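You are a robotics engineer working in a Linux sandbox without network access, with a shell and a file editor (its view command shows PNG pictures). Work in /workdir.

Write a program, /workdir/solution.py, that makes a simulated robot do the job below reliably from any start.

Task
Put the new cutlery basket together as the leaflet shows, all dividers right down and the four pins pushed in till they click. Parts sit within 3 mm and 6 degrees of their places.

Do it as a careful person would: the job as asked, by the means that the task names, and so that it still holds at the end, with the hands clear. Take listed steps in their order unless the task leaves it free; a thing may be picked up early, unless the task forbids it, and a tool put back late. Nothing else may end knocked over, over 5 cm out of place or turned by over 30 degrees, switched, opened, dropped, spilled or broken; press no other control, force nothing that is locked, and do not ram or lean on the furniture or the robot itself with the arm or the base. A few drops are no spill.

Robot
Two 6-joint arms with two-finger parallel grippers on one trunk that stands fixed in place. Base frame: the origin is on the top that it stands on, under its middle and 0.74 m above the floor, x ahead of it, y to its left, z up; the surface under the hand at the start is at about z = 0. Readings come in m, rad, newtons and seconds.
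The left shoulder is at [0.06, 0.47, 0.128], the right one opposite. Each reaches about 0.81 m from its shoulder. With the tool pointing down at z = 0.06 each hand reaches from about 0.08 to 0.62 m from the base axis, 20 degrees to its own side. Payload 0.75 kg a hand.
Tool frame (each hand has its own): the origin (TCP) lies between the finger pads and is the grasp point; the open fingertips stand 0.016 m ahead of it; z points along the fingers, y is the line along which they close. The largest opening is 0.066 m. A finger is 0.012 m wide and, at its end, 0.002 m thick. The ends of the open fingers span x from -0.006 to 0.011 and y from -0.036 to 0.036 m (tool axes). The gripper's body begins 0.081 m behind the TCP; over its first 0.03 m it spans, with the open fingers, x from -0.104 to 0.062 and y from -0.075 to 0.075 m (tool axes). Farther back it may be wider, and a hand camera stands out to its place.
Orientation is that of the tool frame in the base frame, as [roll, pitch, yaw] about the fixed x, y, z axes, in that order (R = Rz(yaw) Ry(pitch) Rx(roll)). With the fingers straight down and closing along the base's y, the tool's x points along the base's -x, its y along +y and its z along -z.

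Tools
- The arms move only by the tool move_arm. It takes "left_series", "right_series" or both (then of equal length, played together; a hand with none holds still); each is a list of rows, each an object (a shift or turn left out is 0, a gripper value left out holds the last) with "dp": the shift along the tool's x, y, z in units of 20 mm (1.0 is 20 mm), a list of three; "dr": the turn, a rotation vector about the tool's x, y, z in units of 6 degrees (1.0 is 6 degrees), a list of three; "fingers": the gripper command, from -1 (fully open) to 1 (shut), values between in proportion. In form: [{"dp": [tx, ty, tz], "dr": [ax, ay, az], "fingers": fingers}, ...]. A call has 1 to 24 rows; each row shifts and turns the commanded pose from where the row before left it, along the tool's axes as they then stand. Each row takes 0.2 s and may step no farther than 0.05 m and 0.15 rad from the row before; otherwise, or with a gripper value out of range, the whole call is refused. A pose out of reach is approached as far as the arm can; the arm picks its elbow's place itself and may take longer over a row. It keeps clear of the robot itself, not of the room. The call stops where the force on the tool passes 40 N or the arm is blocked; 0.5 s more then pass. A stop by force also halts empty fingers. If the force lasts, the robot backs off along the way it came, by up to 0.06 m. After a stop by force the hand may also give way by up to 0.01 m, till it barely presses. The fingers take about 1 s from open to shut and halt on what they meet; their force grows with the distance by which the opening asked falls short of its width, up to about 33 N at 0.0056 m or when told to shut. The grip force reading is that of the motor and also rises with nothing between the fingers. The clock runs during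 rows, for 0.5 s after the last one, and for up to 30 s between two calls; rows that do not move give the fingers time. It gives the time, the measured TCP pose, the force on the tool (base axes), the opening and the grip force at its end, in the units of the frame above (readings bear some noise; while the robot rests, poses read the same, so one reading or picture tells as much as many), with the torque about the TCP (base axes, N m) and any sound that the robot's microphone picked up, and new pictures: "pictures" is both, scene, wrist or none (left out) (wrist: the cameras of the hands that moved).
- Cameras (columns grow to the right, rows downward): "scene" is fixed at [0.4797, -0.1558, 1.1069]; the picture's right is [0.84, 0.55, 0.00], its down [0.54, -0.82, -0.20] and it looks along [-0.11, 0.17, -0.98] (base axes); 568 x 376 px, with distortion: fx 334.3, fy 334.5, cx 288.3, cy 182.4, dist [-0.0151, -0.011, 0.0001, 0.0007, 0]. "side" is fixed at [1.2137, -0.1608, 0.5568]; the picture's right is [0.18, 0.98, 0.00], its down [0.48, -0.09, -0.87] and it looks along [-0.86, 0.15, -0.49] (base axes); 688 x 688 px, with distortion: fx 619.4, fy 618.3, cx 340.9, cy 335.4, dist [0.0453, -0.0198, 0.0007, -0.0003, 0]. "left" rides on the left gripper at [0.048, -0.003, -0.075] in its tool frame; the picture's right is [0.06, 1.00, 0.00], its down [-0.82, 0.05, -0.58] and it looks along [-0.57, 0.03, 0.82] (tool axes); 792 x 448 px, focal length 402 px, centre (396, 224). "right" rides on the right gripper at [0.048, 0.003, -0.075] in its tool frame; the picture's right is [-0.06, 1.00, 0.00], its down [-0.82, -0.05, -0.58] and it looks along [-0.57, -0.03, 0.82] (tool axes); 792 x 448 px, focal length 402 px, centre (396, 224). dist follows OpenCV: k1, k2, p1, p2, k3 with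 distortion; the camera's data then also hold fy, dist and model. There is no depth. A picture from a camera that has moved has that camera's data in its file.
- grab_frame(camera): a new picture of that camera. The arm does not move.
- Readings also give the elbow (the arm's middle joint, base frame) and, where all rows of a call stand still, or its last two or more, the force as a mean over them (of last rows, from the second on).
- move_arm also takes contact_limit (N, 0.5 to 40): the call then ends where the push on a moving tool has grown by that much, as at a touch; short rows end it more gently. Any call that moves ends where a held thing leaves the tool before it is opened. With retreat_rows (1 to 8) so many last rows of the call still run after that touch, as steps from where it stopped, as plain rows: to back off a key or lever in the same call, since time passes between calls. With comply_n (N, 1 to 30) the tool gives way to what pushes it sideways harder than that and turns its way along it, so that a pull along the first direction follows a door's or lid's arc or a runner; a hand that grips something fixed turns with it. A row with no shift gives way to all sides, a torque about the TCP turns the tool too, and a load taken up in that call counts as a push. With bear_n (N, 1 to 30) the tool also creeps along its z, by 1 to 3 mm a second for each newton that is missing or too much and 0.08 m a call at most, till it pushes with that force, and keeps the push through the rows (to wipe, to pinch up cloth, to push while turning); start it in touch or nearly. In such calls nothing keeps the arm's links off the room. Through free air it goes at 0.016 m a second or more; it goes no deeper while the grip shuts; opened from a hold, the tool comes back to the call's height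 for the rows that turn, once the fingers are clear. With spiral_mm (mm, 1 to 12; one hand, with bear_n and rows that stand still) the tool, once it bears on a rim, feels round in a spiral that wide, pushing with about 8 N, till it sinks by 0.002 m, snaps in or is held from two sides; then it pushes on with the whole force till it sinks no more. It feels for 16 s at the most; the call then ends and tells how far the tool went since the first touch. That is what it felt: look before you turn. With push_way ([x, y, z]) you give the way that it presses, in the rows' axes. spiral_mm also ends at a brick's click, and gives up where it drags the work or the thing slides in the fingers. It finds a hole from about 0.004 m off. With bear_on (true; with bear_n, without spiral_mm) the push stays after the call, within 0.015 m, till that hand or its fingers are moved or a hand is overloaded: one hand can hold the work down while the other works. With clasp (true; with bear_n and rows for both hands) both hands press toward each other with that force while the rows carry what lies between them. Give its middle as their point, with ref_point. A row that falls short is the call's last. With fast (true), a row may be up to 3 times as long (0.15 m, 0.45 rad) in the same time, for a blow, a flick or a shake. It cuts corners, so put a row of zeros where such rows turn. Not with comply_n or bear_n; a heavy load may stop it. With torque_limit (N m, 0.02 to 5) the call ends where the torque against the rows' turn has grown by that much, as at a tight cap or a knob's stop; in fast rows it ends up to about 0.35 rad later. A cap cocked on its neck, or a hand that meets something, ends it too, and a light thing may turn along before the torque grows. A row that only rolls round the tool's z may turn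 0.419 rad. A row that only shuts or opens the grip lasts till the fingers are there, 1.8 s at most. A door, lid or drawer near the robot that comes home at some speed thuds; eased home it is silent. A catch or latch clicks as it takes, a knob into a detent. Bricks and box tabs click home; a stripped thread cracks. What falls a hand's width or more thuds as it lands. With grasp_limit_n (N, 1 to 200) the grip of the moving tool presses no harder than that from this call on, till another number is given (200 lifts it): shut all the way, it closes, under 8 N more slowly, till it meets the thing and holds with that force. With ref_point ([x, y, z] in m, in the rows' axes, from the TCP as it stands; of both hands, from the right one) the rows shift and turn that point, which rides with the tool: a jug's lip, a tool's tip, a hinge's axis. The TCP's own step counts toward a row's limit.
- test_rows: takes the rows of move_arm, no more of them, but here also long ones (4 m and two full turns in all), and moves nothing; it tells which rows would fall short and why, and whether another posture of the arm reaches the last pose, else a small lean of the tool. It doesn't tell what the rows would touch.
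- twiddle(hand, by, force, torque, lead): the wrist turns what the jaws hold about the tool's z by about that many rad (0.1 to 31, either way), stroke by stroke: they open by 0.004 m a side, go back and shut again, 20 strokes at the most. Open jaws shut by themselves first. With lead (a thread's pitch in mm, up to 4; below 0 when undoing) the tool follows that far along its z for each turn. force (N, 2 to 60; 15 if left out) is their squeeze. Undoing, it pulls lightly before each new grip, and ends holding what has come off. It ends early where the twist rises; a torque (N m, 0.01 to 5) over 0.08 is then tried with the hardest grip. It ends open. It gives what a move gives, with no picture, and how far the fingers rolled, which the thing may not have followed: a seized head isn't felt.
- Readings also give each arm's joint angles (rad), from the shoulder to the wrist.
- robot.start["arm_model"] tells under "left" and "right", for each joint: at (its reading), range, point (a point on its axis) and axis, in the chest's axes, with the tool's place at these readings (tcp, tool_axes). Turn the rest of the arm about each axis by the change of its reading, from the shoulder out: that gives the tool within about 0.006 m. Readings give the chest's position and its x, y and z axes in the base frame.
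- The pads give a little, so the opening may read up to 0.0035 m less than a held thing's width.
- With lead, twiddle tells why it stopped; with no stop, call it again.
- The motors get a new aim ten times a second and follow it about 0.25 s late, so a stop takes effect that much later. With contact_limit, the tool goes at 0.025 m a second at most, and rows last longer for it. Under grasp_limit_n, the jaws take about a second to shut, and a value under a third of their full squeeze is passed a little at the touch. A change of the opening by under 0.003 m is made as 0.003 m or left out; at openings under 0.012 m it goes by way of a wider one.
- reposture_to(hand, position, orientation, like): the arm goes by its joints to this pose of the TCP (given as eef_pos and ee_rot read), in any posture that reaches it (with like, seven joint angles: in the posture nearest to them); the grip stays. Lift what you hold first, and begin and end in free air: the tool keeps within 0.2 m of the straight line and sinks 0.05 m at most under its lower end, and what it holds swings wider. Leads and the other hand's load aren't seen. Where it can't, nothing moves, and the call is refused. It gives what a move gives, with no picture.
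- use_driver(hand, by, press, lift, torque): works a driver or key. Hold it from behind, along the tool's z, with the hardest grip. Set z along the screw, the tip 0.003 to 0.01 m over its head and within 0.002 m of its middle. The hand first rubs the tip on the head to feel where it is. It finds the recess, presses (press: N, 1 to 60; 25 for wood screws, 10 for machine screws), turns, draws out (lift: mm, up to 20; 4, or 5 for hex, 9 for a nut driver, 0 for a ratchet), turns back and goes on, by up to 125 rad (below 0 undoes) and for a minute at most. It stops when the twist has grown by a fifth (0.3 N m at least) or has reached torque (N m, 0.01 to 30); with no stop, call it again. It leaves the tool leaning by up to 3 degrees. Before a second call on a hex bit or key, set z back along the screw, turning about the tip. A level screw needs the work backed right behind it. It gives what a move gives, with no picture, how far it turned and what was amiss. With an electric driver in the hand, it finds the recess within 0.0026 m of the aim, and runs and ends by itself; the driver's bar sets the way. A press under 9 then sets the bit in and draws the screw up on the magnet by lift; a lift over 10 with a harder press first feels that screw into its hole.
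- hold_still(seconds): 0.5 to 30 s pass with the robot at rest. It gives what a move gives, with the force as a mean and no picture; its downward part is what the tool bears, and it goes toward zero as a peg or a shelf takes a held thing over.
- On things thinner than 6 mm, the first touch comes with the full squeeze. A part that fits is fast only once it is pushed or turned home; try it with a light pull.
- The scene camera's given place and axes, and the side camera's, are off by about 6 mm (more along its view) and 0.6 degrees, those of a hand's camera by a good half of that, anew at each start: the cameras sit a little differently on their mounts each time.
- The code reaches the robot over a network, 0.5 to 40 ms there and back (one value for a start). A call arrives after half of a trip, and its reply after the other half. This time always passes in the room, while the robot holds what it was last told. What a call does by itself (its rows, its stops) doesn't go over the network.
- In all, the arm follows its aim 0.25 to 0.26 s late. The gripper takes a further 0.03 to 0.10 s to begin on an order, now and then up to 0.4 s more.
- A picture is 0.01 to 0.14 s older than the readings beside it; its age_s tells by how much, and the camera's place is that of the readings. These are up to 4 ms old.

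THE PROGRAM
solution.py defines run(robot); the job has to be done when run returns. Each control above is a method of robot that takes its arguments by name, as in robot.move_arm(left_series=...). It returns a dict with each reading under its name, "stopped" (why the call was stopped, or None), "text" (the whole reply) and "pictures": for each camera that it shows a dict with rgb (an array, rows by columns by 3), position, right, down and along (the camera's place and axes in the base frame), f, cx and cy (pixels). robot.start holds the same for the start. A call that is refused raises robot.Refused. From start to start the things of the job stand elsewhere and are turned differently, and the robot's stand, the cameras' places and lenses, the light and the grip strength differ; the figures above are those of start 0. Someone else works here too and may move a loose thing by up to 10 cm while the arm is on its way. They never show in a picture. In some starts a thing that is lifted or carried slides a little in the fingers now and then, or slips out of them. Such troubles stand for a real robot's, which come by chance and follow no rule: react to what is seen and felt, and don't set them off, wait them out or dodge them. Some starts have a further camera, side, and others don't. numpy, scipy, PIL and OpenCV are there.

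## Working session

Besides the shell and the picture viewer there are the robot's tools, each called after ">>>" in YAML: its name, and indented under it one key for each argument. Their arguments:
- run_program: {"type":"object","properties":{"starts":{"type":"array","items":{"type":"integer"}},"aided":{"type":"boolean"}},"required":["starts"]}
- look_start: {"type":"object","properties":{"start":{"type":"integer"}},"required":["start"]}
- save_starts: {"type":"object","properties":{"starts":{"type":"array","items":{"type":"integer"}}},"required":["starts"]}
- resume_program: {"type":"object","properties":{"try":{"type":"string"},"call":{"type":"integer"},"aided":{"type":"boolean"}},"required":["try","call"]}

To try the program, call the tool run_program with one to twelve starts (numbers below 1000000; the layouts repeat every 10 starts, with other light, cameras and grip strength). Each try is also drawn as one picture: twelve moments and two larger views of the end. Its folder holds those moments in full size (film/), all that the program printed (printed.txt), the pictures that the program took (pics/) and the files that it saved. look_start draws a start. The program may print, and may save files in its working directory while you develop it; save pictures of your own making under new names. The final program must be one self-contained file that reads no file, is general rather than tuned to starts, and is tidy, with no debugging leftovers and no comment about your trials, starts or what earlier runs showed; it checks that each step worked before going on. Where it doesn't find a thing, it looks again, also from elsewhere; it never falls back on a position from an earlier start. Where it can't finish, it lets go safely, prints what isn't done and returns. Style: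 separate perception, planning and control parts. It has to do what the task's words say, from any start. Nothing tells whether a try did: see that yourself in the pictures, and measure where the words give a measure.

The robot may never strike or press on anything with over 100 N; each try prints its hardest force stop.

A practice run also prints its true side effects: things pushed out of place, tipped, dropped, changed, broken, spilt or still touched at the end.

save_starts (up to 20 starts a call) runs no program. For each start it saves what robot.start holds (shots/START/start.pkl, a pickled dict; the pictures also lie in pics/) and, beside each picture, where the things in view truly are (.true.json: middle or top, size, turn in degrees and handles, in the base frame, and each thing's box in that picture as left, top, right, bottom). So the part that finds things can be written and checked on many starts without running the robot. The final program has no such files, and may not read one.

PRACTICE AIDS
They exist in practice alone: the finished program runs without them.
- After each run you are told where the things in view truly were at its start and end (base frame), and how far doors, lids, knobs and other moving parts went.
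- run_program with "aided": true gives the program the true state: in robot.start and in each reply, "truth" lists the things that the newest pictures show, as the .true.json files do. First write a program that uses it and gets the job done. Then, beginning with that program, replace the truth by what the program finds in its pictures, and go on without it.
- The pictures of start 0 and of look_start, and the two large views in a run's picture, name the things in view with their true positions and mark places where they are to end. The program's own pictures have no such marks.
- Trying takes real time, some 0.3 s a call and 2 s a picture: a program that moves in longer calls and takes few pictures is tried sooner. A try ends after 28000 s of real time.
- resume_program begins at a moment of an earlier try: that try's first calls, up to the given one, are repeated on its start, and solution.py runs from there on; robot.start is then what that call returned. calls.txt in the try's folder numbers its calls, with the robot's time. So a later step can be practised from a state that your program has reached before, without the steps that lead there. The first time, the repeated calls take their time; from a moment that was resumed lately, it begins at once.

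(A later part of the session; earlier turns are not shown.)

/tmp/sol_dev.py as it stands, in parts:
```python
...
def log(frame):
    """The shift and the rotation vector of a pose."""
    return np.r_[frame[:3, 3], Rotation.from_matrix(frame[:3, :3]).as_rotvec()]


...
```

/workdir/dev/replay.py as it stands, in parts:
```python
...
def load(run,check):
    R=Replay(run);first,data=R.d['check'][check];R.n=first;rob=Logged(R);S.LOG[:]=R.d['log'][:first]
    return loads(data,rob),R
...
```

```bash
cd /workdir; cat dev/src/30_plan.py
```

```text
# ======================================================================================
# Planning: grips, routes and viewpoints, all in true joint angles
# ======================================================================================

def leaning(yaw, tilt):
    """The tool's axes with the fingers pointing down and leaning by tilt toward the heading yaw."""
    return rot(yaw * Z) @ rot(-tilt * Y) @ np.diag([-1.0, 1, -1])


class Grip(collections.namedtuple("Grip", "cost hold width opening motion by_edges", defaults=(np.eye(4), False))):
    """A way to hold a part.

    hold: the tool's pose in the part's frame; width, opening: between the fingers when shut and on the way in;
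    motion: of the part's frame as they shut, by a symmetry or because they stand it up; by_edges: not by its faces.
    """

    @property
    def tool(self):
        return self.motion @ self.hold

    def turned(self, turn):
        return self._replace(motion=turn @ self.motion)

    def flipped(self):
        """The same grip at the part's other edge."""
        return self._replace(hold=END_FOR_END @ self.hold, motion=END_FOR_END @ self.motion @ END_FOR_END)


def pinches(width, opening, places, tilts):
    """Grips from rows of cost, grasp point and heading; leaning costs extra."""
    return [Grip(cost + (tilt / 35) ** 2, pose(point, leaning(yaw * DEG, tilt * DEG)), width, opening)
            for cost, point, yaw in places for tilt in tilts]


def lying_grips(width, waist):
    """Grips with the very fingertips at a point on the axis of a round part that lies on its side."""
    return [grip._replace(hold=grip.hold @ pose(-11.5 * Z)) for grip in pinches(width, 40, [(0, waist * Z, 0)], range(50, 91, 10))]


def plate_grips(places):
    """Grips for a divider that leans or lies: at either edge, tipping it up about the other, or across both."""
    found = []
    for x, angle in itertools.product(places, np.arange(-30, 31, 15) * DEG):
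        cost, lift = (x / 70) ** 2 + (angle / 0.4) ** 2, 25 * abs(np.sin(angle))
        for grip in pinches(4, max(26, 4 * lift + 14), [(cost, (x, 0, 19), 0)], range(-10, 51, 10)):
            grip = grip._replace(motion=pose(-25 * Z, angle * X) @ pose(25 * Z))
            found += [grip, grip.flipped()]
        for grip in pinches(50 * np.cos(angle), 66, [(cost + 3, (x, 0, 0), 0)], range(0, 41, 20)):
            for side, reach in itertools.product((-1, 1), (-1, 3, 7)):
                hold = pose(turn=(side * np.pi / 2 + angle) * X) @ grip.hold @ pose((lift + reach - FINGERTIP) * Z)
                found.append(grip._replace(cost=grip.cost - reach / 6, hold=hold, by_edges=True))
    return found


class Handling:
    """How one kind of part is gripped and seated.

    seats: its poses in the basket's frame; grips: for a part that stands; rescues: more for one that has fallen;
    spots: where its top may be pressed; entry: the way from first engagement down to the seat;
    slack: how far its underside may be off, along and about its axes (mm, degrees), when it goes in;
    short: how far above the seat it is let go, to be pressed home until it clicks.
    """

    def __init__(self, shape, seats, grips, rescues, spots, entry, slack, short=0):
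        self.shape, self.seats, self.grips, self.rescues = shape, seats, grips, grips + rescues
        self.spots = [np.r_[spot, shape.half[2]] for spot in spots]
        self.entry, self.short, self.slack = entry, short, spread(slack[:3], slack[3:])
        self.turns = [pose(turn=angle * DEG * Z) for angle in range(0, 360, 15 if shape.is_round else 180)]
        self.foot = pose(-shape.half[2] * Z)


def corner_seats(height):
    return [pose((*corner, height)) for corner in CORNERS]


STEPS = [
    Handling(LONG, [pose((0, y, FLOOR_TOP + 25)) for y in LONG_SLOTS],
             pinches(4, 26, [(abs(x) / 30, (x, 0, 19), 0) for x in (-45, -20, 20, 45)], range(-10, 51, 10)),
             plate_grips((-95, -45, -20, 20, 45, 95)),
             spots=[(-98, 0), (98, 0)], entry=55, slack=(1.2, 0.8, 4, 2, 0.9, 0.3)),
    Handling(SHORT, [pose((x, 0, FLOOR_TOP + 25), np.pi / 2 * Z) for x in SHORT_SLOTS],
             pinches(4, 26, [(abs(x) // 50, (x, 0, 19), 0) for x in (-76, -26, 26, 76)], range(-10, 41, 5)),
             plate_grips((-76, -26, 0, 26, 76)),
             spots=[(-76, 0), (76, 0)], entry=55, slack=(1.0, 0.8, 4, 2, 1.0, 0.4)),
    Handling(POST, corner_seats(75), pinches(18, 40, [(0, (0, 0, 19), 0)], range(0, 51, 10)),
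             [grip.turned(turn) for grip in lying_grips(18, 15) for turn in (np.eye(4), END_FOR_END)],
             spots=[(0, 0)], entry=10, slack=(0.6, 0.6, 4, 1.5, 1.5, 30)),
    Handling(RIM, [pose(104 * Z)],
             pinches(6, 28, [(0, (0, 105, 11), 0), (0, (0, 105, 11), 180), (1, (135, 0, 11), 90), (1, (135, 0, 11), 270)],
                     range(0, 41, 10)), [],
             spots=CORNERS, entry=6, slack=(0.7, 0.7, 4, 0.7, 0.6, 0.25)),
    Handling(PIN, corner_seats(82), pinches(20, 40, [(0, (0, 0, 39), 0)], range(0, 81, 10)), lying_grips(20, 38),
             spots=[(0, 0)], entry=76, slack=(0.9, 0.9, 4, 1.2, 1.2, 30), short=52),
]
HANDLING = {handling.shape.name: handling for handling in STEPS}
APPROACH = 55


def hand_spheres(gap):
    """Rows of middle and radius that cover the gripper and its camera, in the tool's frame."""
    rows = [(0, y, -100, 24) for y in (-55, -28, 0, 28, 55)] + [(x, 0, -100, 25) for x in (-80, -45)]
    rows += [(48, 0, -92, 24), (48, 0, -120, 26), (0, 0, -135, 36), (0, 0, -170, 34)]
    for back in (1, 5, 10, 16, 24, 34, 46, 61, 78):
        radius = 1 + 0.21 * back
        for x in np.linspace(radius - 5 - 0.16 * back, 6 + 0.2 * back - radius, 3 if back < 16 else 2):
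            rows += [(x, side * (gap / 2 + radius), FINGERTIP - back, radius) for side in (-1, 1)]
    return np.array(rows, float)


# Spheres on the upper arm as (along, forward, aside, radius), and on the forearm as (along, aside, radius).
UPPER_ARM = np.array([(along, 0, aside, 12) for along in range(20, 261, 20) for aside in (-14, 14)]
                     + [(300, forward, aside, 33) for forward in (5, 60) for aside in (-38, 0, 38)], float)
FOREARM = np.array([(45, -30, 28), (45, 30, 28), (90, 0, 28), (125, 0, 26), (160, 0, 28), (200, 0, 42), (235, 0, 38),
                    (270, 0, 32), (300, 0, 36)], float)


def arm_spheres(link, q, hand):
    """Rows of middle and radius that cover the upper arm, the forearm and the given hand, in this order."""
    tool, points, axes = link.forward(q)
    along = rot(-np.arctan2(link.CRANK, link.UPPER) * axes[1]) @ unit(points[2] - points[1])
    upper = points[1] + UPPER_ARM[:, :3] @ np.array([along, np.cross(axes[1], along), axes[1]])
    fore = points[2] + FOREARM[:, :2] @ np.array([unit(points[4] - points[2]), axes[1]])
    return np.c_[np.vstack([upper, fore, carry(tool, hand[:, :3])]), np.r_[UPPER_ARM[:, 3], FOREARM[:, 2], hand[:, 3]]]


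def sphere_gaps(spheres, others):
    return (cdist(spheres[:, :3], others[:, :3]) - others[:, 3]).min(1) - spheres[:, 3]


def crowding(spheres, others):
    """What it costs to bring two hands or arms this close together."""
    gap = sphere_gaps(spheres, others).min()
    return 40 / (gap - 15) if gap > Room.ARM_MARGIN else np.inf


class Room:
    """One arm, with what it holds, among the things that it has to keep clear of."""
    MARGIN, ARM_MARGIN = 18, 25

    def __init__(self, belief, leaflet_margin, hand, gap=None, leave_out=(), other_arm=None, floor=BOARD_TOP):
        self.link, self.other_arm, self.floor = belief.links[hand], other_arm, floor
        load = belief.held(hand)
        self.solids = belief.solids([load, *leave_out])
        is_leaflet = np.array([part.shape is LEAFLET for part in self.solids.owners])[self.solids.owner]
        self.margins = leaflet_margin * is_leaflet[:, None]
        self.hand = hand_spheres(belief.gap[hand] if gap is None else gap)
        if load is not None and load not in leave_out:
            points = carry(belief.relative(load, hand)[0], load.shape.points[::len(load.shape.points) // 90 + 1])
            self.hand = np.vstack([self.hand, np.c_[points, np.zeros(len(points))]])

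    def usable(self, q):
        """Whether a posture keeps away from the joints' ends, a straight elbow or wrist, and the waist's axis."""
        return (q is not None and q[2] > 0.55 and q[4] > 0.35 and self.link.extension(q) > 80
                and np.all(q > self.link.limits[:, 0] + 0.15) and np.all(q < self.link.limits[:, 1] - 0.15))

    def spheres(self, q):
        return arm_spheres(self.link, q, self.hand)

    def gaps(self, spheres):
        """How far each sphere keeps from the things, the board, its own upper arm and the other arm."""
        gaps = np.minimum((self.solids.distances(spheres[:, :3]) - self.margins).min(0), spheres[:, 2] - self.floor)
        gaps -= spheres[:, 3]
        hand, own = slice(-len(self.hand), None), np.vstack([spheres[:len(UPPER_ARM)], np.r_[self.link.shoulder - 60 * Z, 70]])
        gaps[hand] = np.minimum(gaps[hand], sphere_gaps(spheres[hand], own) - 2 * self.ARM_MARGIN)
        if self.other_arm is not None:
            gaps = np.minimum(gaps, sphere_gaps(spheres, self.other_arm) - self.ARM_MARGIN)
        return gaps

    def effort(self, tools):
        """How awkward it is for the arm to take these poses of the tool; infinite if it cannot."""
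        postures = [self.link.inverse(tool) for tool in tools]
        if not all(self.usable(q) for q in postures):
            return np.inf
        clearance = min(self.gaps(self.spheres(q)).min() for q in postures)
        if clearance < 1:
            return np.inf
        q = postures[0]
        return (3 / clearance + 0.8 * q[3] ** 2 + 0.05 * q[5] ** 2
                + 0.15 / (q[2] - 0.45) + 0.15 / (q[4] - 0.25) + 20 / (self.link.extension(q) - 60))

    def steps(self, corners):
        """Postures along straight lines in the joints' space, about 25 mm of the tool's way apart."""
        path = [corners[0]]
        for a, b in zip(corners, corners[1:]):
            way = max(np.linalg.norm((self.link.jacobian(q, self.link.forward(q)[0][:3, 3]) @ (b - a)).reshape(2, 3), axis=1)
                      @ (1, 150) for q in (a, (a + b) / 2, b))
            path += list(np.linspace(a, b, int(way / 25) + 2)[1:])
        return path

    def route(self, start, goal):
        """A clear way between two postures, or None. Near its ends it may pass as close as they do."""
        ends = [(spheres[:, :3], self.gaps(spheres)) for spheres in map(self.spheres, (start, goal))]

        def clear(q):
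            spheres = self.spheres(q)
            needed = np.min([gaps - 1 + margin / 90 * np.linalg.norm(spheres[:, :3] - places, axis=1)
                             for places, gaps in ends], axis=0)
            wanted = np.where(np.arange(len(spheres)) < len(UPPER_ARM), margin / 3, margin)
            return np.all(self.gaps(spheres) >= np.minimum(needed, wanted))

        def detours():
            yield []
            for lift in (0.1, 0.2, 0.35, 0.55):
                for up in (np.array([0, -1, 0, 0, 0, 0]), np.array([0, -0.6, -1, 0, 1, 0])):
                    yield from ([(start + goal) / 2 + lift * up], [start + lift * up], [goal + lift * up],
                                [start + lift * up, goal + lift * up])
            rng = np.random.default_rng(0)
            for _ in range(250):
                yield list(np.array([start, goal]) + rng.normal((0, -0.3, -0.1, 0, 0, 0), 0.3, (2, 6)))

        for margin, vias in itertools.product((self.MARGIN, self.MARGIN / 2), detours()):
            if all(self.usable(q) and clear(q) for q in vias):
                path = self.steps([start, *vias, goal])
                if all(clear(q) for q in path[1:-1:3] + path[2:-1:3] + path[3:-1:3]):
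                    return path[1:]
        return None


class Planner:
    """Chooses hands, grips and viewpoints from what the filter holds."""
    HANDOVER = 8  # what it costs to pass a divider from hand to hand

    def __init__(self, belief):
        self.belief, self.basket, self.leaflet_margin = belief, None, 14
        self.misses = collections.Counter()  # by hand and kind of grip

    def excess(self, part, seat):
        """How far the highest and the lowest corner of a part stand above where a seat would have them."""
        frame = self.belief.relative(part, self.basket)[0]
        heights = frame[2, 3] - seat[2, 3] + block(*[(-half, half) for half in part.shape.half[:2]], [0]) @ frame[2, :3]
        return heights.max(), heights.min()

    def height(self, part, seat):
        return np.mean(self.excess(part, seat))

    def occupant(self, handling, seat):
        """The part that stands in a seat, right down or not, or None."""
        for part in self.belief.of_shape(handling.shape):
            frame = inv(seat) @ self.belief.relative(part, self.basket)[0]
            if (part.parent is self.basket and np.hypot(*frame[:2, 3]) < 6 and frame[2, 2] > np.cos(15 * DEG)
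                    and (part.shape.is_round or abs(frame[1, 0]) < 0.06) and self.excess(part, seat)[1] < handling.entry - 2):
                return part
        return None

    def free_seats(self, handling):
        return [seat for seat in handling.seats if not self.occupant(handling, seat)]

    def in_basket(self, points):
        return (np.abs(carry(inv(self.belief.pose(self.basket)), points)[..., :2]) < CORNERS[0]).all(-1)

    def in_open(self, points):
        """Which points lie neither in the basket nor behind the leaflet."""
        is_open = ~self.in_basket(points)
        if self.belief.leaflet is not None:
            x, y, _ = carry(inv(self.belief.leaflet), points).T
            is_open &= (np.abs(x) > LEAFLET.half[0] + 30) | (y < -20)
        return is_open

    def has_room(self, part):
        """Whether a loose part could be where it is believed to be without cutting into anything."""
        frame = self.belief.pose(part)
        gap = self.belief.solids([part], with_holders=False).distances(carry(frame, part.shape.points[::5])).min()
        return self.in_open(frame[None, :3, 3])[0] and gap > -3 * part.is_astray

    def room(self, hand, **options):
        return Room(self.belief, self.leaflet_margin, hand, **options)

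    def body(self, hand, postures=None):
        """The spheres of an arm and its load, as it stands or in all of the given postures."""
        room = self.room(hand)
        return np.vstack([room.spheres(q) for q in postures or [self.belief.angles(hand)]])

    def rest(self, hand):
        """A posture straight ahead of the shoulder, high above the table."""
        link = self.belief.links[hand]
        return link.inverse(pose(link.shoulder + (300, 0, 230), leaning(0, 15 * DEG)))

    @staticmethod
    def best_turn(room, turns, frame, hold, lift):
        """The effort and the turn with which a part that lies at frame is best held like this."""
        efforts = [room.effort([tool, raised(tool, lift), tool @ pose(-APPROACH * Z)])
                   for tool in (frame @ turn @ hold for turn in turns)]
        return min(efforts), turns[int(np.argmin(efforts))]

    def seating(self, hand, part, seats):
        """A function that gives, for a hold on a part, the effort and the part's pose for each of some seats."""
        handling, basket = HANDLING[part.shape.name], self.belief.pose(self.basket)
        rooms = [self.room(hand, gap=handling.grips[0].width + 12, leave_out=[part, self.occupant(handling, seat)])
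                 for seat in seats]

        def options(hold):
            found = [self.best_turn(room, handling.turns, raised(basket @ seat, handling.short), hold,
                                    handling.entry - handling.short + 25) for room, seat in zip(rooms, seats)]
            return [(effort, seat @ turn) for (effort, turn), seat in zip(found, seats)]
        return options

    def destination(self, part, goal):
        """The pose in the basket to which a held part can go, in the planned seat if possible; or None."""
        hand, free = part.parent, self.free_seats(HANDLING[part.shape.name])
        holds = [] if part.grip.by_edges else [self.belief.relative(hand, part)[0], part.grip.hold]
        for seats, hold in itertools.product(([goal], free), holds):
            effort, seat = min(self.seating(hand, part, seats)(hold), key=first, default=(np.inf, None))
            if effort < np.inf:
                return seat
        return None

    def lift(self, part):
        """How far a part has to rise before it is free."""
        if part.parent in HANDS:
            return 0
        return HANDLING[part.shape.name].entry + 15 if part.parent is self.basket else 60

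    def transfers(self, parts, seats):
        """For each seat the best (cost, part, hand, grip, seat) with which one of the parts gets there, or None."""
        handling, best, astray = HANDLING[parts[0].shape.name], [None] * len(seats), parts[0].is_astray
        frames = {part: self.belief.pose(part) for part in parts}
        floor = min([BOARD_TOP] + [carry(frames[part], part.shape.points)[:, 2].min() for part in parts if astray])
        handover = self.HANDOVER if astray and handling.shape in DIVIDERS else np.inf

        @functools.cache
        def room(hand, part, gap):
            return self.room(hand, gap=gap, leave_out=[] if astray else [part], floor=floor)

        for hand in HANDS:
            seating = self.seating(hand, parts[0], seats)
            for grip in handling.rescues if astray else handling.grips:
                effort, turn, part = min([(*self.best_turn(room(hand, part, grip.opening), handling.turns, frames[part],
                                                           grip.tool, self.lift(part)), part) for part in parts], key=first)
                effort += grip.cost + 2 * self.misses[hand, grip.width, grip.opening] * astray
                if effort < max(transfer[0] if transfer else np.inf for transfer in best):
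                    for k, (onward, _) in enumerate(seating(grip.hold)):
                        total = effort + (handover if grip.by_edges else min(onward, handover))
                        if total < (best[k][0] if best[k] else np.inf):
                            best[k] = total, part, hand, grip.turned(turn), seats[k]
        return best

    def next_transfer(self, loose, free):
        """The part, hand, grip and seat that come next: a fallen part, else whatever serves the most awkward seat.

        A seat that no loose part can reach is served from another seat that one can reach.
        """
        fallen = [part for part in loose if part.is_astray]
        loose, handling = fallen or loose, HANDLING[loose[0].shape.name]
        options = self.transfers(loose, free)
        beyond = [seat for seat, transfer in zip(free, options) if transfer is None]
        if beyond and not handling.short and not (fallen and any(options)):
            movable = [part for seat in handling.seats
                       if (part := self.occupant(handling, seat)) and self.transfers(loose, [seat])[0]]
            if movable and any(relays := self.transfers(movable, beyond)):
                options = relays
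        if not any(options):
            raise Cramped(f"no arm can bring a {handling.shape.name} to its place")
        return (min if fallen else max)(filter(None, options), key=first)[1:]

    def display(self, hand):
        """A pose of a hand's tool in which it shows its load over the basket."""
        room, basket = self.room(hand), self.belief.pose(self.basket)[:3, 3]
        outward = (basket - room.link.shoulder) * (1, 1, 0)
        tools = [pose(basket - back * unit(outward) + height * Z, leaning(heading(outward), tilt * DEG))
                 for back, height, tilt in itertools.product((0, 50, 100), (130, 170, 210), (0, 15, 30, 45))]
        return min(tools, key=lambda tool: room.effort([tool]) + tool[2, 3] / 100)

    def takeovers(self, part):
        """The grips with which the other hand may take a held divider, to seat it or to pass it back; the best first."""
        handling, giver = HANDLING[part.shape.name], part.parent
        grips = [grip._replace(hold=turn @ grip.hold) for grip in handling.rescues for turn in handling.turns
                 if not grip.by_edges and np.allclose(grip.motion, np.eye(4))]

        def sweep(hold, gap):
            spheres = hand_spheres(gap)
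            return np.vstack([np.c_[carry(hold, spheres[:, :3] - back * Z), spheres[:, 3]] for back in (0, APPROACH)])

        def seated(hand):
            seating = self.seating(hand, part, self.free_seats(handling))
            return np.array([grip.cost + min(seating(grip.hold), key=first)[0] for grip in grips])

        hands, own = [sweep(grip.hold, grip.opening) for grip in grips], sweep(self.belief.relative(giver, part)[0], part.grip.opening)
        costs, back = seated(OTHER[giver]), seated(giver)
        for k, grip in enumerate(grips):
            returned = min(back[j] + crowding(hands[k], hands[j]) for j in np.argsort(back)[:30])
            costs[k] = crowding(hands[k], own) + min(costs[k], grip.cost + self.HANDOVER + returned)
        return [(costs[k], grips[k]) for k in np.argsort(costs) if costs[k] < np.inf]

    def handover(self, part):
        """The pose to which a hand brings its tool so that the other can take its divider, and the other's grip."""
        giver, taker, held = part.parent, OTHER[part.parent], self.belief.relative(part.parent, part)[0]
        giving, bare = self.room(giver), self.room(giver, gap=part.grip.opening, leave_out=[part])
        rng, middle, best = np.random.default_rng(sum(self.misses.values())), self.belief.pose(self.basket)[:3, 3], (np.inf,)
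        for cost, grip in self.takeovers(part)[:40]:
            if cost + 2 > best[0]:
                break
            taking = self.room(taker, gap=grip.opening, leave_out=[part])
            downward = Rotation.align_vectors([-Z], [held[:3, 2] + grip.hold[:3, 2]])[0].as_matrix()
            for _ in range(1500):
                frame = pose(middle + rng.normal((0, 0, 150), (50, 50, 25)),
                             rot(rng.normal(0, 0.25, 3)) @ rot(rng.uniform(-np.pi, np.pi) * Z) @ downward)
                postures = giving.link.inverse(frame @ held), taking.link.inverse(frame @ grip.hold)
                if giving.usable(postures[0]) and taking.usable(postures[1]):
                    total = cost + crowding(bare.spheres(postures[0]), taking.spheres(postures[1])) + frame[2, 3] / 100
                    for room, tool in ((giving, frame @ held), (taking, frame @ grip.hold)):
                        total += room.effort([tool, tool @ pose(-APPROACH * Z)]) if total < best[0] else 0
                    if total < best[0]:
                        best = total, frame @ held, grip
        if best[0] == np.inf:
            raise Cramped(f"a {part.shape.name} cannot be passed from hand to hand")
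        note("  handover", round(best[0], 1), where(best[1]), log(best[2].hold) / spread(1, 1))  # DEV
        return best[1:]

    def pressing(self, part, spot, height):
        """The hand and the pose of its tool with which the shut fingertips bear on a spot, coming from a height."""
        options = []
        for hand, tilt in itertools.product(HANDS, range(0, 51, 10)):
            room = self.room(hand, gap=0, leave_out=[part])
            for yaw in range(0, 360, 15):
                turn = leaning(yaw * DEG, tilt * DEG)
                tool = pose(spot - turn @ (FINGER_WIDTH / 2 * (tilt > 0), 0, FINGERTIP), turn)
                options.append((room.effort([tool, raised(tool, height + APPROACH)]) + (tilt / 25) ** 2, hand, tool))
        effort, hand, tool = min(options, key=first)
        if effort == np.inf:
            raise Cramped(f"no arm can press a {part.shape.name} down")
        return hand, tool

    def viewpoints(self, hand, points, other_arm, across=None, unlike=(), distance=220, elevation=50):
        """Postures from which a hand's camera sees some points well, as (cost, posture), the best first.

        across: a level direction that is best seen from the side; unlike: places to look from no more.
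        """
        room, now = self.room(hand, other_arm=other_arm), self.belief.angles(hand)
        eye, middle, found = self.belief.relative((hand, "eye"), hand)[0], points.mean(0), []
        line_of_sight = eye[:3, :3] @ unit(np.array([0, -0.3, 1]))
        squint = np.arctan2(-line_of_sight[0], line_of_sight[2])
        postures = [now]
        for yaw, rise, far in itertools.product(range(0, 360, 15), (30, 45, 60, 75), (180, 240, 310, 400, 500)):
            turn = leaning(yaw * DEG, (90 - rise) * DEG - squint)
            postures.append(room.link.inverse(pose(middle - turn @ (far * line_of_sight + eye[:3, 3]), turn)))
        for q in filter(room.usable, postures):
            spheres = room.spheres(q)
            from_trunk = (np.hypot(*spheres[:, :2].T) - spheres[:, 3]).min()
            if room.link.extension(q) < 150 or from_trunk < 110 or room.gaps(spheres).min() < room.MARGIN:
                continue
            camera = room.link.forward(q)[0] @ eye
            seen, rays = carry(inv(camera), points), points - camera[:3, 3]
            aside, below = np.abs(seen[:, 0]) / np.maximum(seen[:, 2], 1), seen[:, 1] / np.maximum(seen[:, 2], 1)
            inside = (aside < 0.9) & (below > -0.53) & (below < np.where(aside < 0.25, 0.4, -0.17))
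            sight = camera[:3, 3] + np.linspace(0.2, 0.9, 12)[:, None, None] * rays
            open_air = sphere_gaps(np.c_[sight.reshape(-1, 3), np.zeros(12 * len(rays))], other_arm) > 4
            visible = inside & open_air.reshape(12, -1).all(0) & (room.solids.cast(camera[:3, 3], rays)[0] > 0.9)
            way = middle - camera[:3, 3]
            cost = (4 * (1 - visible.mean()) + 1.5 * abs(np.log(np.linalg.norm(way) / distance))
                    + abs(np.arcsin(-unit(way)[2]) / DEG - elevation) / 40 + 0.3 * q[3] ** 2
                    + 0.15 * np.linalg.norm(q - now) + 0.3 * (q is not now))
            cost += sum(2.5 * ramp(unit(way) @ unit(middle - place), 0.6, 1) for place in unlike)
            if across is not None:
                cost += 1.2 * (unit(way[:2]) @ unit(across[:2])) ** 2
            if visible.mean() > 0.3:
                found.append((cost, q))
        return sorted(found, key=first)
```

```bash
cd /workdir; cat dev/src/40_control.py; cat dev/replay.py dev/ov.py; ps aux | grep "gather\|sh -c" | cut -c1-250
```

```text
# ======================================================================================
# Control: soft joints with friction, driven through the rows of move_arm
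# ======================================================================================

class Arm:
    """Moves one arm to true joint angles, leading each joint by what its sag and friction take."""
    STIFFNESS = np.array([45, 265, 230, 10, 40, 10])
    SAG = np.array([0, 3.0, 2.6, 0, 0, 0]) * 1e-3
    SCATTER = np.array([2.0, 2.5, 2.5, 1.5, 2.0, 1.5]) * 1e-3
    FULL_OPENING = 66

    def __init__(self, robot, belief, hand):
        self.robot, self.belief, self.hand, self.link = robot, belief, hand, belief.links[hand]
        self.centre, self.band = np.zeros(6), np.array([4, 12, 8, 3.5, 4.5, 4.5]) * 1e-3
        self.command, self.clicks = None, 0

    def call(self, tool, **arguments):
        """Uses one of the robot's tools. After a stop the robot's command is no longer known."""
        try:
            reply = tool(**arguments)
        except self.robot.Refused as refusal:
            self.command = None
            raise Trouble(f"the {self.hand} arm refused: {refusal}") from refusal
        self.belief.read(reply)
        self.clicks += any(sound in str(reply.get("heard")) for sound in ("snap", "click"))
        if reply["stopped"] or "out of reach" in reply["text"]:
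            self.command = None
            raise Trouble(f"the {self.hand} arm was stopped: {reply['stopped'] or 'out of reach'}")
        if "arm leant on" in reply["text"]:
            raise Brushed(f"the {self.hand} arm brushed against something")

    def neutral(self, q):
        """The command under which the joints would stand at q if they had no friction."""
        reading = q - self.belief.joint_errors(self.hand, q - self.belief.joint_errors(self.hand, q)[0])[0]
        return reading - self.SAG * self.link.weight_torques(reading) + self.centre

    def lead(self):
        return self.command - self.neutral(self.belief.angles(self.hand))

    def take_over(self):
        """Gives the arm a known command, a little above where it stands, unless it has one."""
        if self.command is None:
            now = self.belief.angles(self.hand)
            self.command = self.neutral(now - (0, 0.04, 0, 0, 0, 0))
            tool = self.link.forward(self.command)[0]
            with contextlib.suppress(Trouble):
                self.call(self.robot.reposture_to, hand=self.hand, position=(tool[:3, 3] / 1000).tolist(),
                          orientation=Rotation.from_matrix(tool[:3, :3]).as_euler("xyz").tolist(),
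                          like=np.insert(now, 2, 0).tolist())
        if self.command is None:
            self.command = self.belief.q[self.hand]

    def send(self, commands, pause=1):
        """Sends commands for the joints as rows."""
        rows, tool = [], self.link.forward(self.command)[0]
        for before, command in zip([self.command, *commands], commands):
            way = np.linalg.norm(log(inv(tool) @ self.link.forward(command)[0]).reshape(2, 3), axis=1)
            for q in np.linspace(before, command, int((way / (40, 0.13)).max()) + 2)[1:]:
                after = self.link.forward(q)[0]
                step, tool = log(inv(tool) @ after), after
                rows.append({"dp": (step[:3] / 20).tolist(), "dr": (step[3:] / (6 * DEG)).tolist()})
        rows += [{"dp": [0, 0, 0]}] * pause
        self.command = commands[-1]
        for first in range(0, len(rows), 24):
            self.call(self.robot.move_arm, **{self.hand + "_series": rows[first:first + 24]})

    def follow(self, path, free=True):
        """Goes through postures. In free air, it learns the sag and the friction from where it ends."""
        self.take_over()
        q, lead = self.belief.angles(self.hand), np.clip(self.lead(), -1.3 * self.band, 1.3 * self.band)
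        way, commands = np.zeros(6), []
        for goal in path:
            moves = np.abs(goal - q) > 0.0007
            way, q = np.where(moves, np.sign(goal - q), way), np.where(moves, goal, q)
            commands.append(self.neutral(q) + np.where(way, way * self.band, lead))
        before = self.belief.q[self.hand]  # DEV
        self.send(commands)
        SERVO.append((self.hand, free, before, self.belief.q[self.hand], self.command, way, self.centre, self.band, q - self.belief.angles(self.hand)))  # DEV
        if free:
            miss = np.clip(self.lead() - way * self.band, -0.008, 0.008) * np.abs(way)
            self.centre = np.clip(self.centre + 0.35 * miss, -0.025, 0.025)
            self.band = np.clip(self.band + 0.15 * way * miss, 0.001, 0.02)

    def slide(self, tool, free=True):
        """Goes to a pose of the tool along a straight line."""
        self.take_over()
        start = self.belief.pose(self.hand)
        motion = log(inv(start) @ tool)
        shares = np.linspace(0, 1, int(np.linalg.norm(motion[:3]) / 8 + np.linalg.norm(motion[3:]) / 0.05) + 2)[1:]
        path = [self.link.inverse(start @ pose(*(share * motion).reshape(2, 3))) for share in shares]
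        if any(q is None for q in path):
            raise Trouble(f"the {self.hand} arm does not reach far enough")
        self.follow(path, free)

    def error(self, tool, focus, slack):
        """How far a frame that rides with the tool is from where a pose of the tool would put it, in slacks."""
        return log(inv(self.belief.pose(self.hand) @ focus) @ tool @ focus) / slack

    def settle(self, tool, focus, slack, tries=8):
        """Works off the error in small steps, each with those joints that promise the least; gives what is left."""
        for _ in range(tries):
            error, q = self.error(tool, focus, slack), self.belief.angles(self.hand)
            if np.linalg.norm(error) < 0.8:
                break
            frame = self.belief.pose(self.hand) @ focus
            slopes = np.kron(np.eye(2), frame[:3, :3].T) @ self.link.jacobian(q, frame[:3, 3]) / slack[:, None]
            options = []
            for joints in itertools.product((0, 1), repeat=6):
                used = slopes * joints
                step = np.linalg.solve(used.T @ used + np.eye(6) / 0.08 ** 2, used.T @ error)
                options.append((np.sum((error - used @ step) ** 2) + 0.5 * np.sum((used * self.SCATTER) ** 2), step))
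            step = min(options, key=first)[1]
            if np.abs(step).max() < 0.001:
                break
            self.follow([q + step])
        note("   settle", _, self.error(tool, focus, slack))  # DEV
        return np.linalg.norm(self.error(tool, focus, slack))

    def push(self, tool, force):
        """Aims at a pose of the tool and, beyond it, at a force (N, base axes) on the fingertips."""
        self.take_over()
        q = self.link.inverse(tool)
        torques = force @ self.link.jacobian(q, carry(tool, FINGERTIP * Z))[:3] / 1000
        lead = torques / self.STIFFNESS + np.tanh(torques / self.STIFFNESS / 0.004) * self.band
        self.send(list(np.linspace(self.command, self.neutral(q) + lead, 3)[1:]), pause=2)

    def fingers(self, opening):
        """Opens or shuts the fingers. They do so even where the robot gives up its command for the arm."""
        with contextlib.suppress(Trouble):
            self.call(self.robot.move_arm, **{self.hand + "_series": [{"fingers": 1 - 2 * opening / self.FULL_OPENING}]})

    def let_go(self, opening):
        """Opens the fingers, draws them back and opens them all the way."""
        self.fingers(opening)
        self.slide(self.belief.pose(self.hand) @ pose(-APPROACH * Z))
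        self.fingers(self.FULL_OPENING)

    def is_empty(self):
        """Whether the fingers have shut on nothing."""
        return self.belief.gap[self.hand] < 1


class Crew:
    """Moves both arms along planned routes, each clear of the other."""

    def __init__(self, robot, belief, planner):
        self.belief, self.planner = belief, planner
        self.arms = {hand: Arm(robot, belief, hand) for hand in HANDS}

    def move(self, hand, goal):
        """Takes an arm to a posture, round the other arm."""
        if np.abs(goal - self.belief.angles(hand)).max() < 0.01:
            return
        self.arms[hand].take_over()
        path = self.planner.room(hand, other_arm=self.planner.body(OTHER[hand])).route(self.belief.angles(hand), goal)
        if path is None:
            raise Trouble(f"there is no clear way for the {hand} arm")
        note("  move", hand, len(path), where(self.belief.links[hand].forward(goal)[0]))  # DEV
        self.arms[hand].follow(path)

    def rest(self, hand):
        """Draws an arm back and up, then swings it away from the work."""
        rest = self.planner.rest(hand)
        with contextlib.suppress(Trouble):
            self.move(hand, np.r_[self.belief.angles(hand)[0], rest[1:]])
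        self.move(hand, rest)

    def go(self, hand, *tools):
        """Takes the tool to the first pose, with the other arm out of the way of all unless it holds something."""
        room, postures = self.planner.room(hand), [self.belief.links[hand].inverse(tool) for tool in tools]
        if any(q is None for q in postures):
            raise Trouble(f"the {hand} arm does not reach far enough")
        sweep = self.planner.body(hand, room.steps([self.belief.angles(hand), *postures])[1:])
        if sphere_gaps(sweep, self.planner.body(OTHER[hand])).min() < Room.ARM_MARGIN + 10 and not self.belief.held(OTHER[hand]):
            self.move(OTHER[hand], self.planner.rest(OTHER[hand]))
        self.move(hand, postures[0])

    def watch(self, hands, points, onward=(), **wishes):
        """Aims the camera of one of the hands at some points; gives that hand, or None.

        onward: postures that the other arm is going to take.
        """
        options = []
        for hand in hands:
            other = self.planner.body(OTHER[hand], [self.belief.angles(OTHER[hand]), *onward])
            options += [(cost, hand, q) for cost, q in self.planner.viewpoints(hand, points, other, **wishes)[:3]]
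        for cost, hand, q in sorted(options, key=first):
            note("  watch", hand, round(cost, 1))  # DEV
            with contextlib.suppress(Trouble):
                self.move(hand, q)
                return hand
        return None
"""usage: from replay import *; job=replay('006_start3', upto=..., frm=checkpoint)"""
import os;os.environ['REPLAY']='1'
from lib import *
import glob
S=sol_dev
class End(BaseException): pass
class Replay:
    class Refused(Exception): pass
    def __init__(s,run,first=0,upto=10**9):
        s.d=pickle.load(open(f'/workdir/runs/{run}/log.pkl','rb'));s.start=s.d['start'];s.n=first;s.upto=upto
        files=sorted((f for f in glob.glob(f'/workdir/runs/{run}/pics/*.png') if not os.path.basename(f).startswith('000_')),key=lambda f:(int(os.path.basename(f).split('_')[0]),f))
        idx=[(i,c) for i,(n,k,r) in enumerate(s.d['log']) for c in sorted(r.get('pictures') or {})]
        s.files=dict(zip(idx,files[len(files)-len(idx):]))
    def reply(s,i):
        n,k,r=s.d['log'][i];r=dict(r)
        if r.get('pictures'): r['pictures']={c:dict(p,rgb=cv2.imread(s.files[i,c])[...,::-1].copy()) for c,p in r['pictures'].items()}
        return r
    def __getattr__(s,name):
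        def call(**kw):
            if s.n>=min(s.upto,len(s.d['log'])): raise End()
            n,k,r=s.d['log'][s.n]
            if n!=name or k.keys()!=kw.keys(): print('replay diverged at',s.n,n,name);raise End()
            s.n+=1;return s.reply(s.n-1)
        return call
def load(run,check):
    R=Replay(run);first,data=R.d['check'][check];R.n=first;rob=Logged(R);S.LOG[:]=R.d['log'][:first]
    return loads(data,rob),R
def replay(run,upto=10**9,frm=None):
    if frm is None: R=Replay(run);S.LOG[:]=[];job=Job(Logged(R))
    else: job,R=load(run,frm)
    R.upto=upto
    try: job.work()
    except End: pass
    except Exception: traceback.print_exc(limit=-3)
    return job
"""overlays of the looks at given calls: python3 ov.py RUN CHECKPOINT CALL[l|r]... [k=zoom] [raw] [crop=half]"""
from replay import *
run,frm=sys.argv[1],int(sys.argv[2]);want=[a for a in sys.argv[3:] if a[0].isdigit()];opt=dict((a.split('=')+[1])[:2] for a in sys.argv[3:] if not a[0].isdigit())
ims=[];k=float(opt.get('k',1));half=int(opt.get('crop',0))
def h(sc,views,part,found):
    n=len(S.LOG)
    for v in views:
        if str(n) in want or '%d%s'%(n,v.hand[0]) in want:
            im=overlay(sc.tracker,v,k,parts=[part] if 'only' in opt else None,gain=float(opt.get('gain',1))) if 'raw' not in opt else cv2.resize(v.rgb*float(opt.get('gain',1)),None,fx=k,fy=k,interpolation=cv2.INTER_CUBIC)
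            if half:
                c=(v.pixels(carry(inv(v.frame),sc.belief.pose(part)[:3,3]))*k).astype(int);x=np.clip(c[0]-half,0,im.shape[1]-2*half);y=np.clip(c[1]-half,0,im.shape[0]-2*half);im=im[y:y+2*half,x:x+2*half]
            im=np.clip(im,0,255).astype(np.uint8).copy();cv2.putText(im,'%d%s'%(n,v.hand[0]),(4,16),0,.6,(255,0,0),2);ims.append(im)
S.HOOK['seen']=h
job=replay(run,max(int(a.rstrip('lr')) for a in want)+1,frm)
show(ims,int(opt.get('cols',2)),float(opt.get('s',1)))
agent     7189  0.0  0.0   4320  2692 ?        S    03:30   0:00 grep gather\|sh -c
```

```bash
cd /workdir; cat dev/lib.py dev/build.py | head -70; ps -ef | grep -v "ps -ef" | tail -n 8 | cut -c1-200; awk '$1>=219 && $1<=340' runs/020_start110/notes.txt | cut -c1-170 | grep -v "settle\|  move\|watch" | head -70
```

```text
import sys,pickle,time,os;os.environ.setdefault("LOUD","1");sys.path.insert(0,'/workdir/dev')
import build
open('/tmp/sol_dev.py','w').write(build.source());sys.path.insert(0,'/tmp')
from sol_dev import *
import sol_dev
np.set_printoptions(precision=2,suppress=True,linewidth=180)
BF=pose((350,-46,12),135*DEG*Z)   # true basket frame
def Bp(x,y,z,yaw=0): return BF@pose((x,y,z-12),yaw*DEG*Z)
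def toB(T): l=log(inv(BF)@T);return np.r_[l[:3]+[0,0,12],l[3:]/DEG]
def show(ims,cols=1,k=1,f='/tmp/m.png'):
    ims=[cv2.resize(np.clip(i,0,255).astype(np.uint8),None,fx=k,fy=k,interpolation=cv2.INTER_AREA if k<1 else cv2.INTER_CUBIC) for i in ims]
    H=max(i.shape[0] for i in ims);W=max(i.shape[1] for i in ims)
    out=np.zeros((H*((len(ims)+cols-1)//cols),W*cols,3),np.uint8)
    for n,i in enumerate(ims): out[n//cols*H:n//cols*H+i.shape[0],n%cols*W:n%cols*W+i.shape[1]]=i if i.ndim==3 else i[...,None]
    cv2.imwrite(f,out[...,::-1])
def overlay(tr,view,k=1,parts=None,gain=1.0):
    im=np.clip(view.rgb*gain,0,255).astype(np.uint8).copy()
    e=cv2.morphologyEx(view.free,cv2.MORPH_GRADIENT,np.ones((2,2),np.uint8))>0;im[e]=(90,90,255)
    if k!=1: im=cv2.resize(im,None,fx=k,fy=k,interpolation=cv2.INTER_CUBIC)
    sc=tr.scene(view)
    for p in parts or tr.belief.parts:
        T=tr.belief.relative(p,(view.hand,'eye'))[0]
        pts,px,n,_=outline(view,p,T,sc)
        if not len(px): continue
        a=edge_clues(view,p,T,sc,np.zeros((6,6))).agreement(np.zeros(6),1.2).max(1)
        if p.shape is BASKET:
            h=open_holes(view,T,sc);c=hole_clues(view,T,sc)
            if len(c.slopes): px=np.vstack([px,view.pixels(carry(T,h))]);a=np.r_[a,c.agreement(np.zeros(6),1.2).max(1).reshape(2,-1).min(0)]
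        for u,w in zip(px,a): cv2.circle(im,tuple((((u+.5)*k-.5)*8).astype(int)),8,(0,255,255) if w>.4 else (255,0,255),-1,cv2.LINE_AA,3)
    return im
def known(b,s=3):
    sg=[s,s,.3,.005,.005,.02]
    for x in (-190,-232,-274): b.add_part(LONG,Bp(x,-30,37,90),sg)
    for x in (-316,-358,-400): b.add_part(SHORT,Bp(x,-30,37,90),sg)
    for x,y in ((260,-78),(260,17),(336,-77),(336,18)): b.add_part(POST,Bp(x,y,37),sg)
    b.add_part(RIM,Bp(298,-30,22,90),sg)
    for x in (-90,-30,30,90): b.add_part(PIN,Bp(x,-165,56),[s,s,.5,.02,.02,.01])
def section(v,o,a,b,ra,rb,k=8,step=5,gain=1.):
    # picture of plane o + s*a + t*b (B coords), with grid
    S,T=np.meshgrid(np.arange(ra[0],ra[1],1/k),np.arange(rb[1],rb[0],-1/k))
    P=np.array(o,float)-[0,0,12]+S[...,None]*np.array(a)+T[...,None]*np.array(b)
    im=(v.sample(v.rgb,v.pixels(carry(inv(v.frame)@BF,P)))*gain).clip(0,255).astype(np.uint8).copy()
    for s in np.arange(np.ceil(ra[0]/step)*step,ra[1],step):
        u=int(round((s-ra[0])*k));im[::5,min(u,im.shape[1]-1)]=(255,0,255)
        if s%(2*step)==0: cv2.putText(im,'%g'%s,(u+2,10),0,.4,(255,255,255),1)
    for t in np.arange(np.ceil(rb[0]/step)*step,rb[1],step):
        w=min(int(round((rb[1]-t)*k)),im.shape[0]-1);im[w,::5]=(255,0,255)
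        if t%(2*step)==0: cv2.putText(im,'%g'%t,(0,w-2),0,.4,(255,255,255),1)
    return im
def bestviews(V,pt,nrm,n=2):
    c=Bp(*pt)[:3,3];w=BF[:3,:3]@np.array(nrm,float);R=[]
    for i,v in enumerate(V):
        d=v.frame[:3,3]-c
        if v.shows(carry(inv(v.frame),c+block((-6,6),(-6,6),(-6,6)))).all(): R.append((-(unit(d)@w)/np.linalg.norm(d),i))
    return [i for s,i in sorted(R)[:n]]
os.path.exists('/tmp/m.png') and os.remove('/tmp/m.png')
import glob,sys,re,os
D=os.path.dirname(os.path.abspath(__file__))
def source(dev=True):
    out=[]
    for f in sorted(glob.glob(D+'/src/*.py')):
        if 'dev' in os.path.basename(f) and not dev: continue
        s=open(f).read().strip('\n')
        if not dev:
            s='\n'.join(l for l in s.split('\n') if not l.rstrip().endswith('# DEV')).strip('\n')
            s=re.sub(r'\n\n\n+(?= )','\n\n',s);s=re.sub(r'\n{4,}','\n\n\n',s)
        out.append(s)
    return '\n\n\n'.join(out)+'\n'
if __name__=='__main__':
    open(D+'/../solution.py','w').write(source('final' not in sys.argv)+''.join('\n\n'+open(a).read() for a in sys.argv[1:] if a.endswith('.py')))
agent     7057     1  0 03:29 ?        00:00:00 bash /dev/fd/3
agent     7062     1  0 03:29 ?        00:00:00 bash /dev/fd/3
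agent     7204   449  0 03:30 ?        00:00:00 bash /dev/fd/3
agent     7205  7204  0 03:30 ?        00:00:00 bash /dev/fd/3
agent     7211  7205  0 03:30 ?        00:00:00 tail -n 8
agent     7212  7205  0 03:30 ?        00:00:00 cut -c1-200
219 !! ['stopped in row 7 (right hand): the held thing left the tool; the commanded pose is now the measured one']
219 TROUBLE the right arm was stopped: stopped in row 7 (right hand): the held thing left the tool; the commanded pose is now the measured one 
228 CHECKPOINT 228 512s
229  patch None (-364,-16,40|-135)
236    seek short divider [ 72.1  69.9  -8.6 136.7  58.8  15. ] [] [5.8 3.2]
236    seek short divider [ 71.2  70.7  -9.7 -31.2 -11.1  45.9] [] [5.7 3.4]
236  traced (-366,-27,30|-85) [53.2 -1.7 84.6]
236 CHECKPOINT 236 531s
236 short divider right (-366,-27,30|-85) -> [-66.5   0. ] tilt 32 (4, 26, array([-26.,   0.,  19.,   0., 175.,   0.]))
239    camera doubted right 0.44
239    seek short divider [-33.6   3.3  40.4  22.7  -0.7  -3.7] [1.1] []
239    seek short divider [ -33.6    3.3   40.4 -157.2    5.2   -0.9] [1.1] []
239    see r sh [0.11] sh7
241    refit short divider [ 4.1 -9.4 -4.8  7.5  1.  -2.6]
241    seek short divider [-12.9  14.8  30.7  37.2   6.8  -2.3] [8.2] [6.4]
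241    seek short divider [ -12.5   15.4   28.8 -141.3    2.9    8.2] [8.2] [5.9]
241    see r sh [0.82] sh9
250    see r sh [0.83] sh7
258    see r sh [0.62] sh6
264   gripped 11.5 [-4.2 12.4 -1.4 -1.1 -0.1 -0.5]
267 TROUBLE the fingers missed a short divider 
274 CHECKPOINT 274 611s
276    camera doubted right 0.46
276    seek short divider [-12.7  11.7  18.9  25.7  -0.8   0.3] [0.4] [8.8]
276    seek short divider [ -12.8   11.6   18.7 -154.3   -0.5   -1.2] [0.4] [7.8]
276    see r sh [0.88] sh8
276 short divider right (-361,-22,37|-90) -> [-66.5   0. ] tilt 18 (4, 40, array([-26.,   0.,  19.,   0., 170.,   0.]))
279    seek short divider [-50.3   9.4  42.1  -7.9   4.2  -0.7] [9.1] []
279    seek short divider [-50.3   9.4  42.1 172.   -1.1  -6.4] [9.1] []
279    see r sh [0.91] sh8
285    see r sh [0.89] sh7
289    see r sh [0.87] sh6
290   gripped 4.3 [-0.  -5.  -0.7  0.6 -0.   0. ]
291 CHECKPOINT 291 646s
292 !! ['stopped in row 8 (right hand): the force on the tool passed its limit at 40 N (the readings are from after the stop); the commanded pose is now the measured one'
292 TROUBLE the right arm was stopped: stopped in row 8 (right hand): the force on the tool passed its limit at 40 N (the readings are from after the stop); the commanded
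295 CHECKPOINT 295 669s
300    camera doubted left 0.22
300    camera doubted right 0.16
300    seek short divider [-51.6  14.1  12.5 -48.5   9.    0.6] [0.8 0.4] [1.1 2.7]
300    seek short divider [-51.6  14.1  12.5 131.1   0.7 -11. ] [0.8 0.4] [1.2 1.3]
300    see lr sh [0.08, 0.04] ba10 lo30 lo10 lo1 sh0 sh0 pi0 pi0
301    camera doubted left 0.27
301    seek short divider [-52.9   3.4   8.4  -7.1  11.   13. ] [0.8] []
301    seek short divider [-52.9   3.4   8.4 171.   19.6 -16.6] [0.8] []
301    see l sh [0.08] ba1 lo3 lo4 lo0 sh0 pi0 pi0
303    camera doubted left 0.27
303    seek short divider [ -7.1  12.9  -6.5 -18.8 -15.5  12.4] [2.] [4.2]
303    seek short divider [ -7.1  12.9  -6.5 158.9  17.6  21.9] [2.] [2.7]
303    see l sh [0.2] ba1 lo1 lo3 sh0
304    camera doubted left 0.25
304    seek short divider [  2.3  -4.9 -13.4   5.1   0.1  18.9] [1.9] []
304    seek short divider [   2.3   -4.9  -13.4 -172.6  -28.7    0.1] [1.9] []
304    see l sh [0.19] ba2 lo0 lo3 sh0
306    camera doubted left 0.27
306    seek short divider [-22.3 -21.1 -37.3   4.4  34.   -4.7] [1.] [7.2]
306    seek short divider [ -36.1  -23.2  -31.7 -167.5    9.4   52.8] [1.] [6.9]
306    see l sh [0.72] ba1 lo3 lo3 lo1 sh0 pi0 pi0
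306   examined True [  5.4  23.5 -25.2   3.5 -34.   -5.4]
306 TROUBLE there is no clear way for the right arm 
311 CHECKPOINT 311 850s
313    camera doubted right 0.18
313    see r ba [0.0] lo0 lo0 lo0 sh0 ri0 pi0 sh0
316    camera doubted left 0.21
316    see l ba [0.0] lo2 lo2 lo1 sh0 sh0 ri0 pi0 pi0 pi0 sh0
318    camera doubted right 0.19
318    see r ba [0.0] lo0 lo0 lo1 sh0 ri0 pi0 sh0
321    camera doubted right 0.25
321    see r ba [0.0] lo0 lo1 lo0 pi0 pi0 pi2 sh0
327 basket 0.81
```

```bash
cd /workdir/dev; LOUD= python3 ov.py 020_start110 274 279 289 300l 300r s=0.8 2>&1 | tail -n 3; sed -n 291,294p ../runs/020_start110/calls.txt | cut -c1-200; ls ../runs/020_start110/film
```

```text
Trouble: the right arm was stopped: stopped in row 8 (right hand): the force on the tool passed its limit at 40 N (the readings are from after the stop); the commanded pose is now the measured one.
291 450.3 s move_arm
292 452.5 s move_arm
293 453.3 s reposture_to
294 454.8 s move_arm
00_0s.png
01_42s.png
02_96s.png
03_164s.png
04_260s.png
05_412s.png
06_565s.png
07_738s.png
08_881s.png
09_1098s.png
10_1353s.png
11_1608s.png
```

View /tmp/m.png

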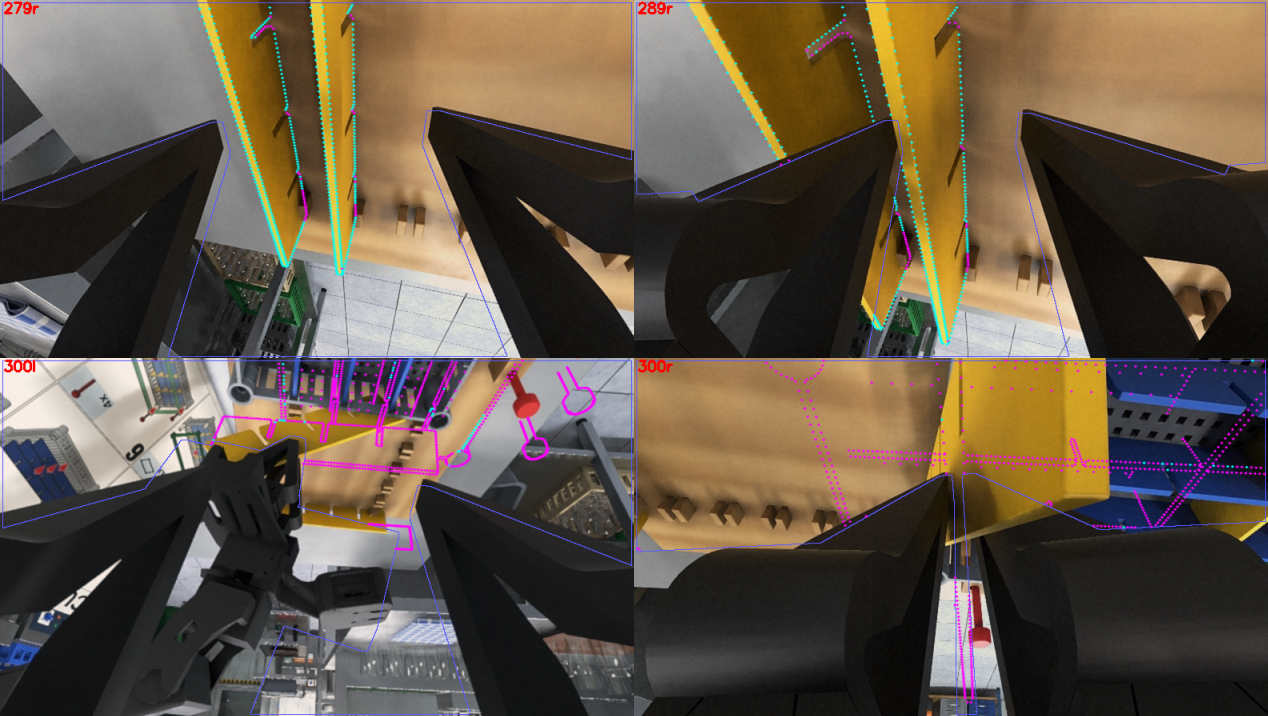

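```bash
cd /workdir/dev; LOUD= python3 ov.py 020_start110 291 300l 301l 303l 306l raw s=0.8 2>&1 | tail -n 1 | cut -c1-100; python3 - <<'E'
import pickle,numpy as np
d=pickle.load(open('/workdir/runs/020_start110/log.pkl','rb'))
for i in range(286,296):
    n,k,r=d['log'][i]
    print(i+1,n,len(k.get('right_series',[])),r.get('right_eef_pos'),r.get('right_ee_rot'),r.get('right_force'),r.get('right_finger_gap'))
print(d['log'][291][2]['text'][:300])
E
```

```text
Trouble: there is no clear way for the right arm.
287 move_arm 2 [0.5961, -0.2939, 0.0529] [-2.899, 0.196, -2.319] [3.4, 1.0, 3.1] 0.04
288 move_arm 2 [0.5964, -0.2947, 0.055] [-2.897, 0.188, -2.32] [-13.6, -5.2, 0.3] 0.04
289 grab_frame 0 None None None None
290 move_arm 1 [0.6, -0.2979, 0.0563] [-2.885, 0.196, -2.32] [-5.3, -3.9, 1.3] 0.0043
291 move_arm 9 [0.5962, -0.2922, 0.1005] [-2.911, 0.177, -2.318] [6.4, 2.5, -13.0] 0.0037
292 move_arm 20 [0.5366, -0.2632, 0.1284] [-2.955, 0.225, -2.372] [-14.9, -7.4, -0.8] 0.0031
293 reposture_to 0 [0.5371, -0.2634, 0.1291] [-2.955, 0.225, -2.372] [14.1, 8.6, -9.7] 0.0031
294 move_arm 5 [0.5359, -0.2636, 0.1558] [-2.96, 0.217, -2.374] [0.4, -0.5, -6.4] 0.0031
295 move_arm 0 [0.5359, -0.2635, 0.1561] [-2.96, 0.218, -2.374] [0.9, -0.6, -6.2] 0.0031
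296 move_arm 16 [0.3335, -0.1566, 0.1485] [-3.129, 0.295, -2.274] [21.0, -2.3, 2.1] 0.0056
t: 452.5
left_eef_pos: [0.3578, 0.4734, 0.3534]
left_ee_rot: [3.109, 0.25, 3.103]
left_force: [1.7, -0.7, 1.4]
left_moment: [-0.01, 0.05, -0.04]
left_finger_gap: 0.066
left_grip_force: 0.0
left_joint angles: [0.005, -0.29, 0.0, 1.47, -0.026, 1.712, -0.035]
left_elbow: [0.031, 0.4703, 0.4331]
right_e
```

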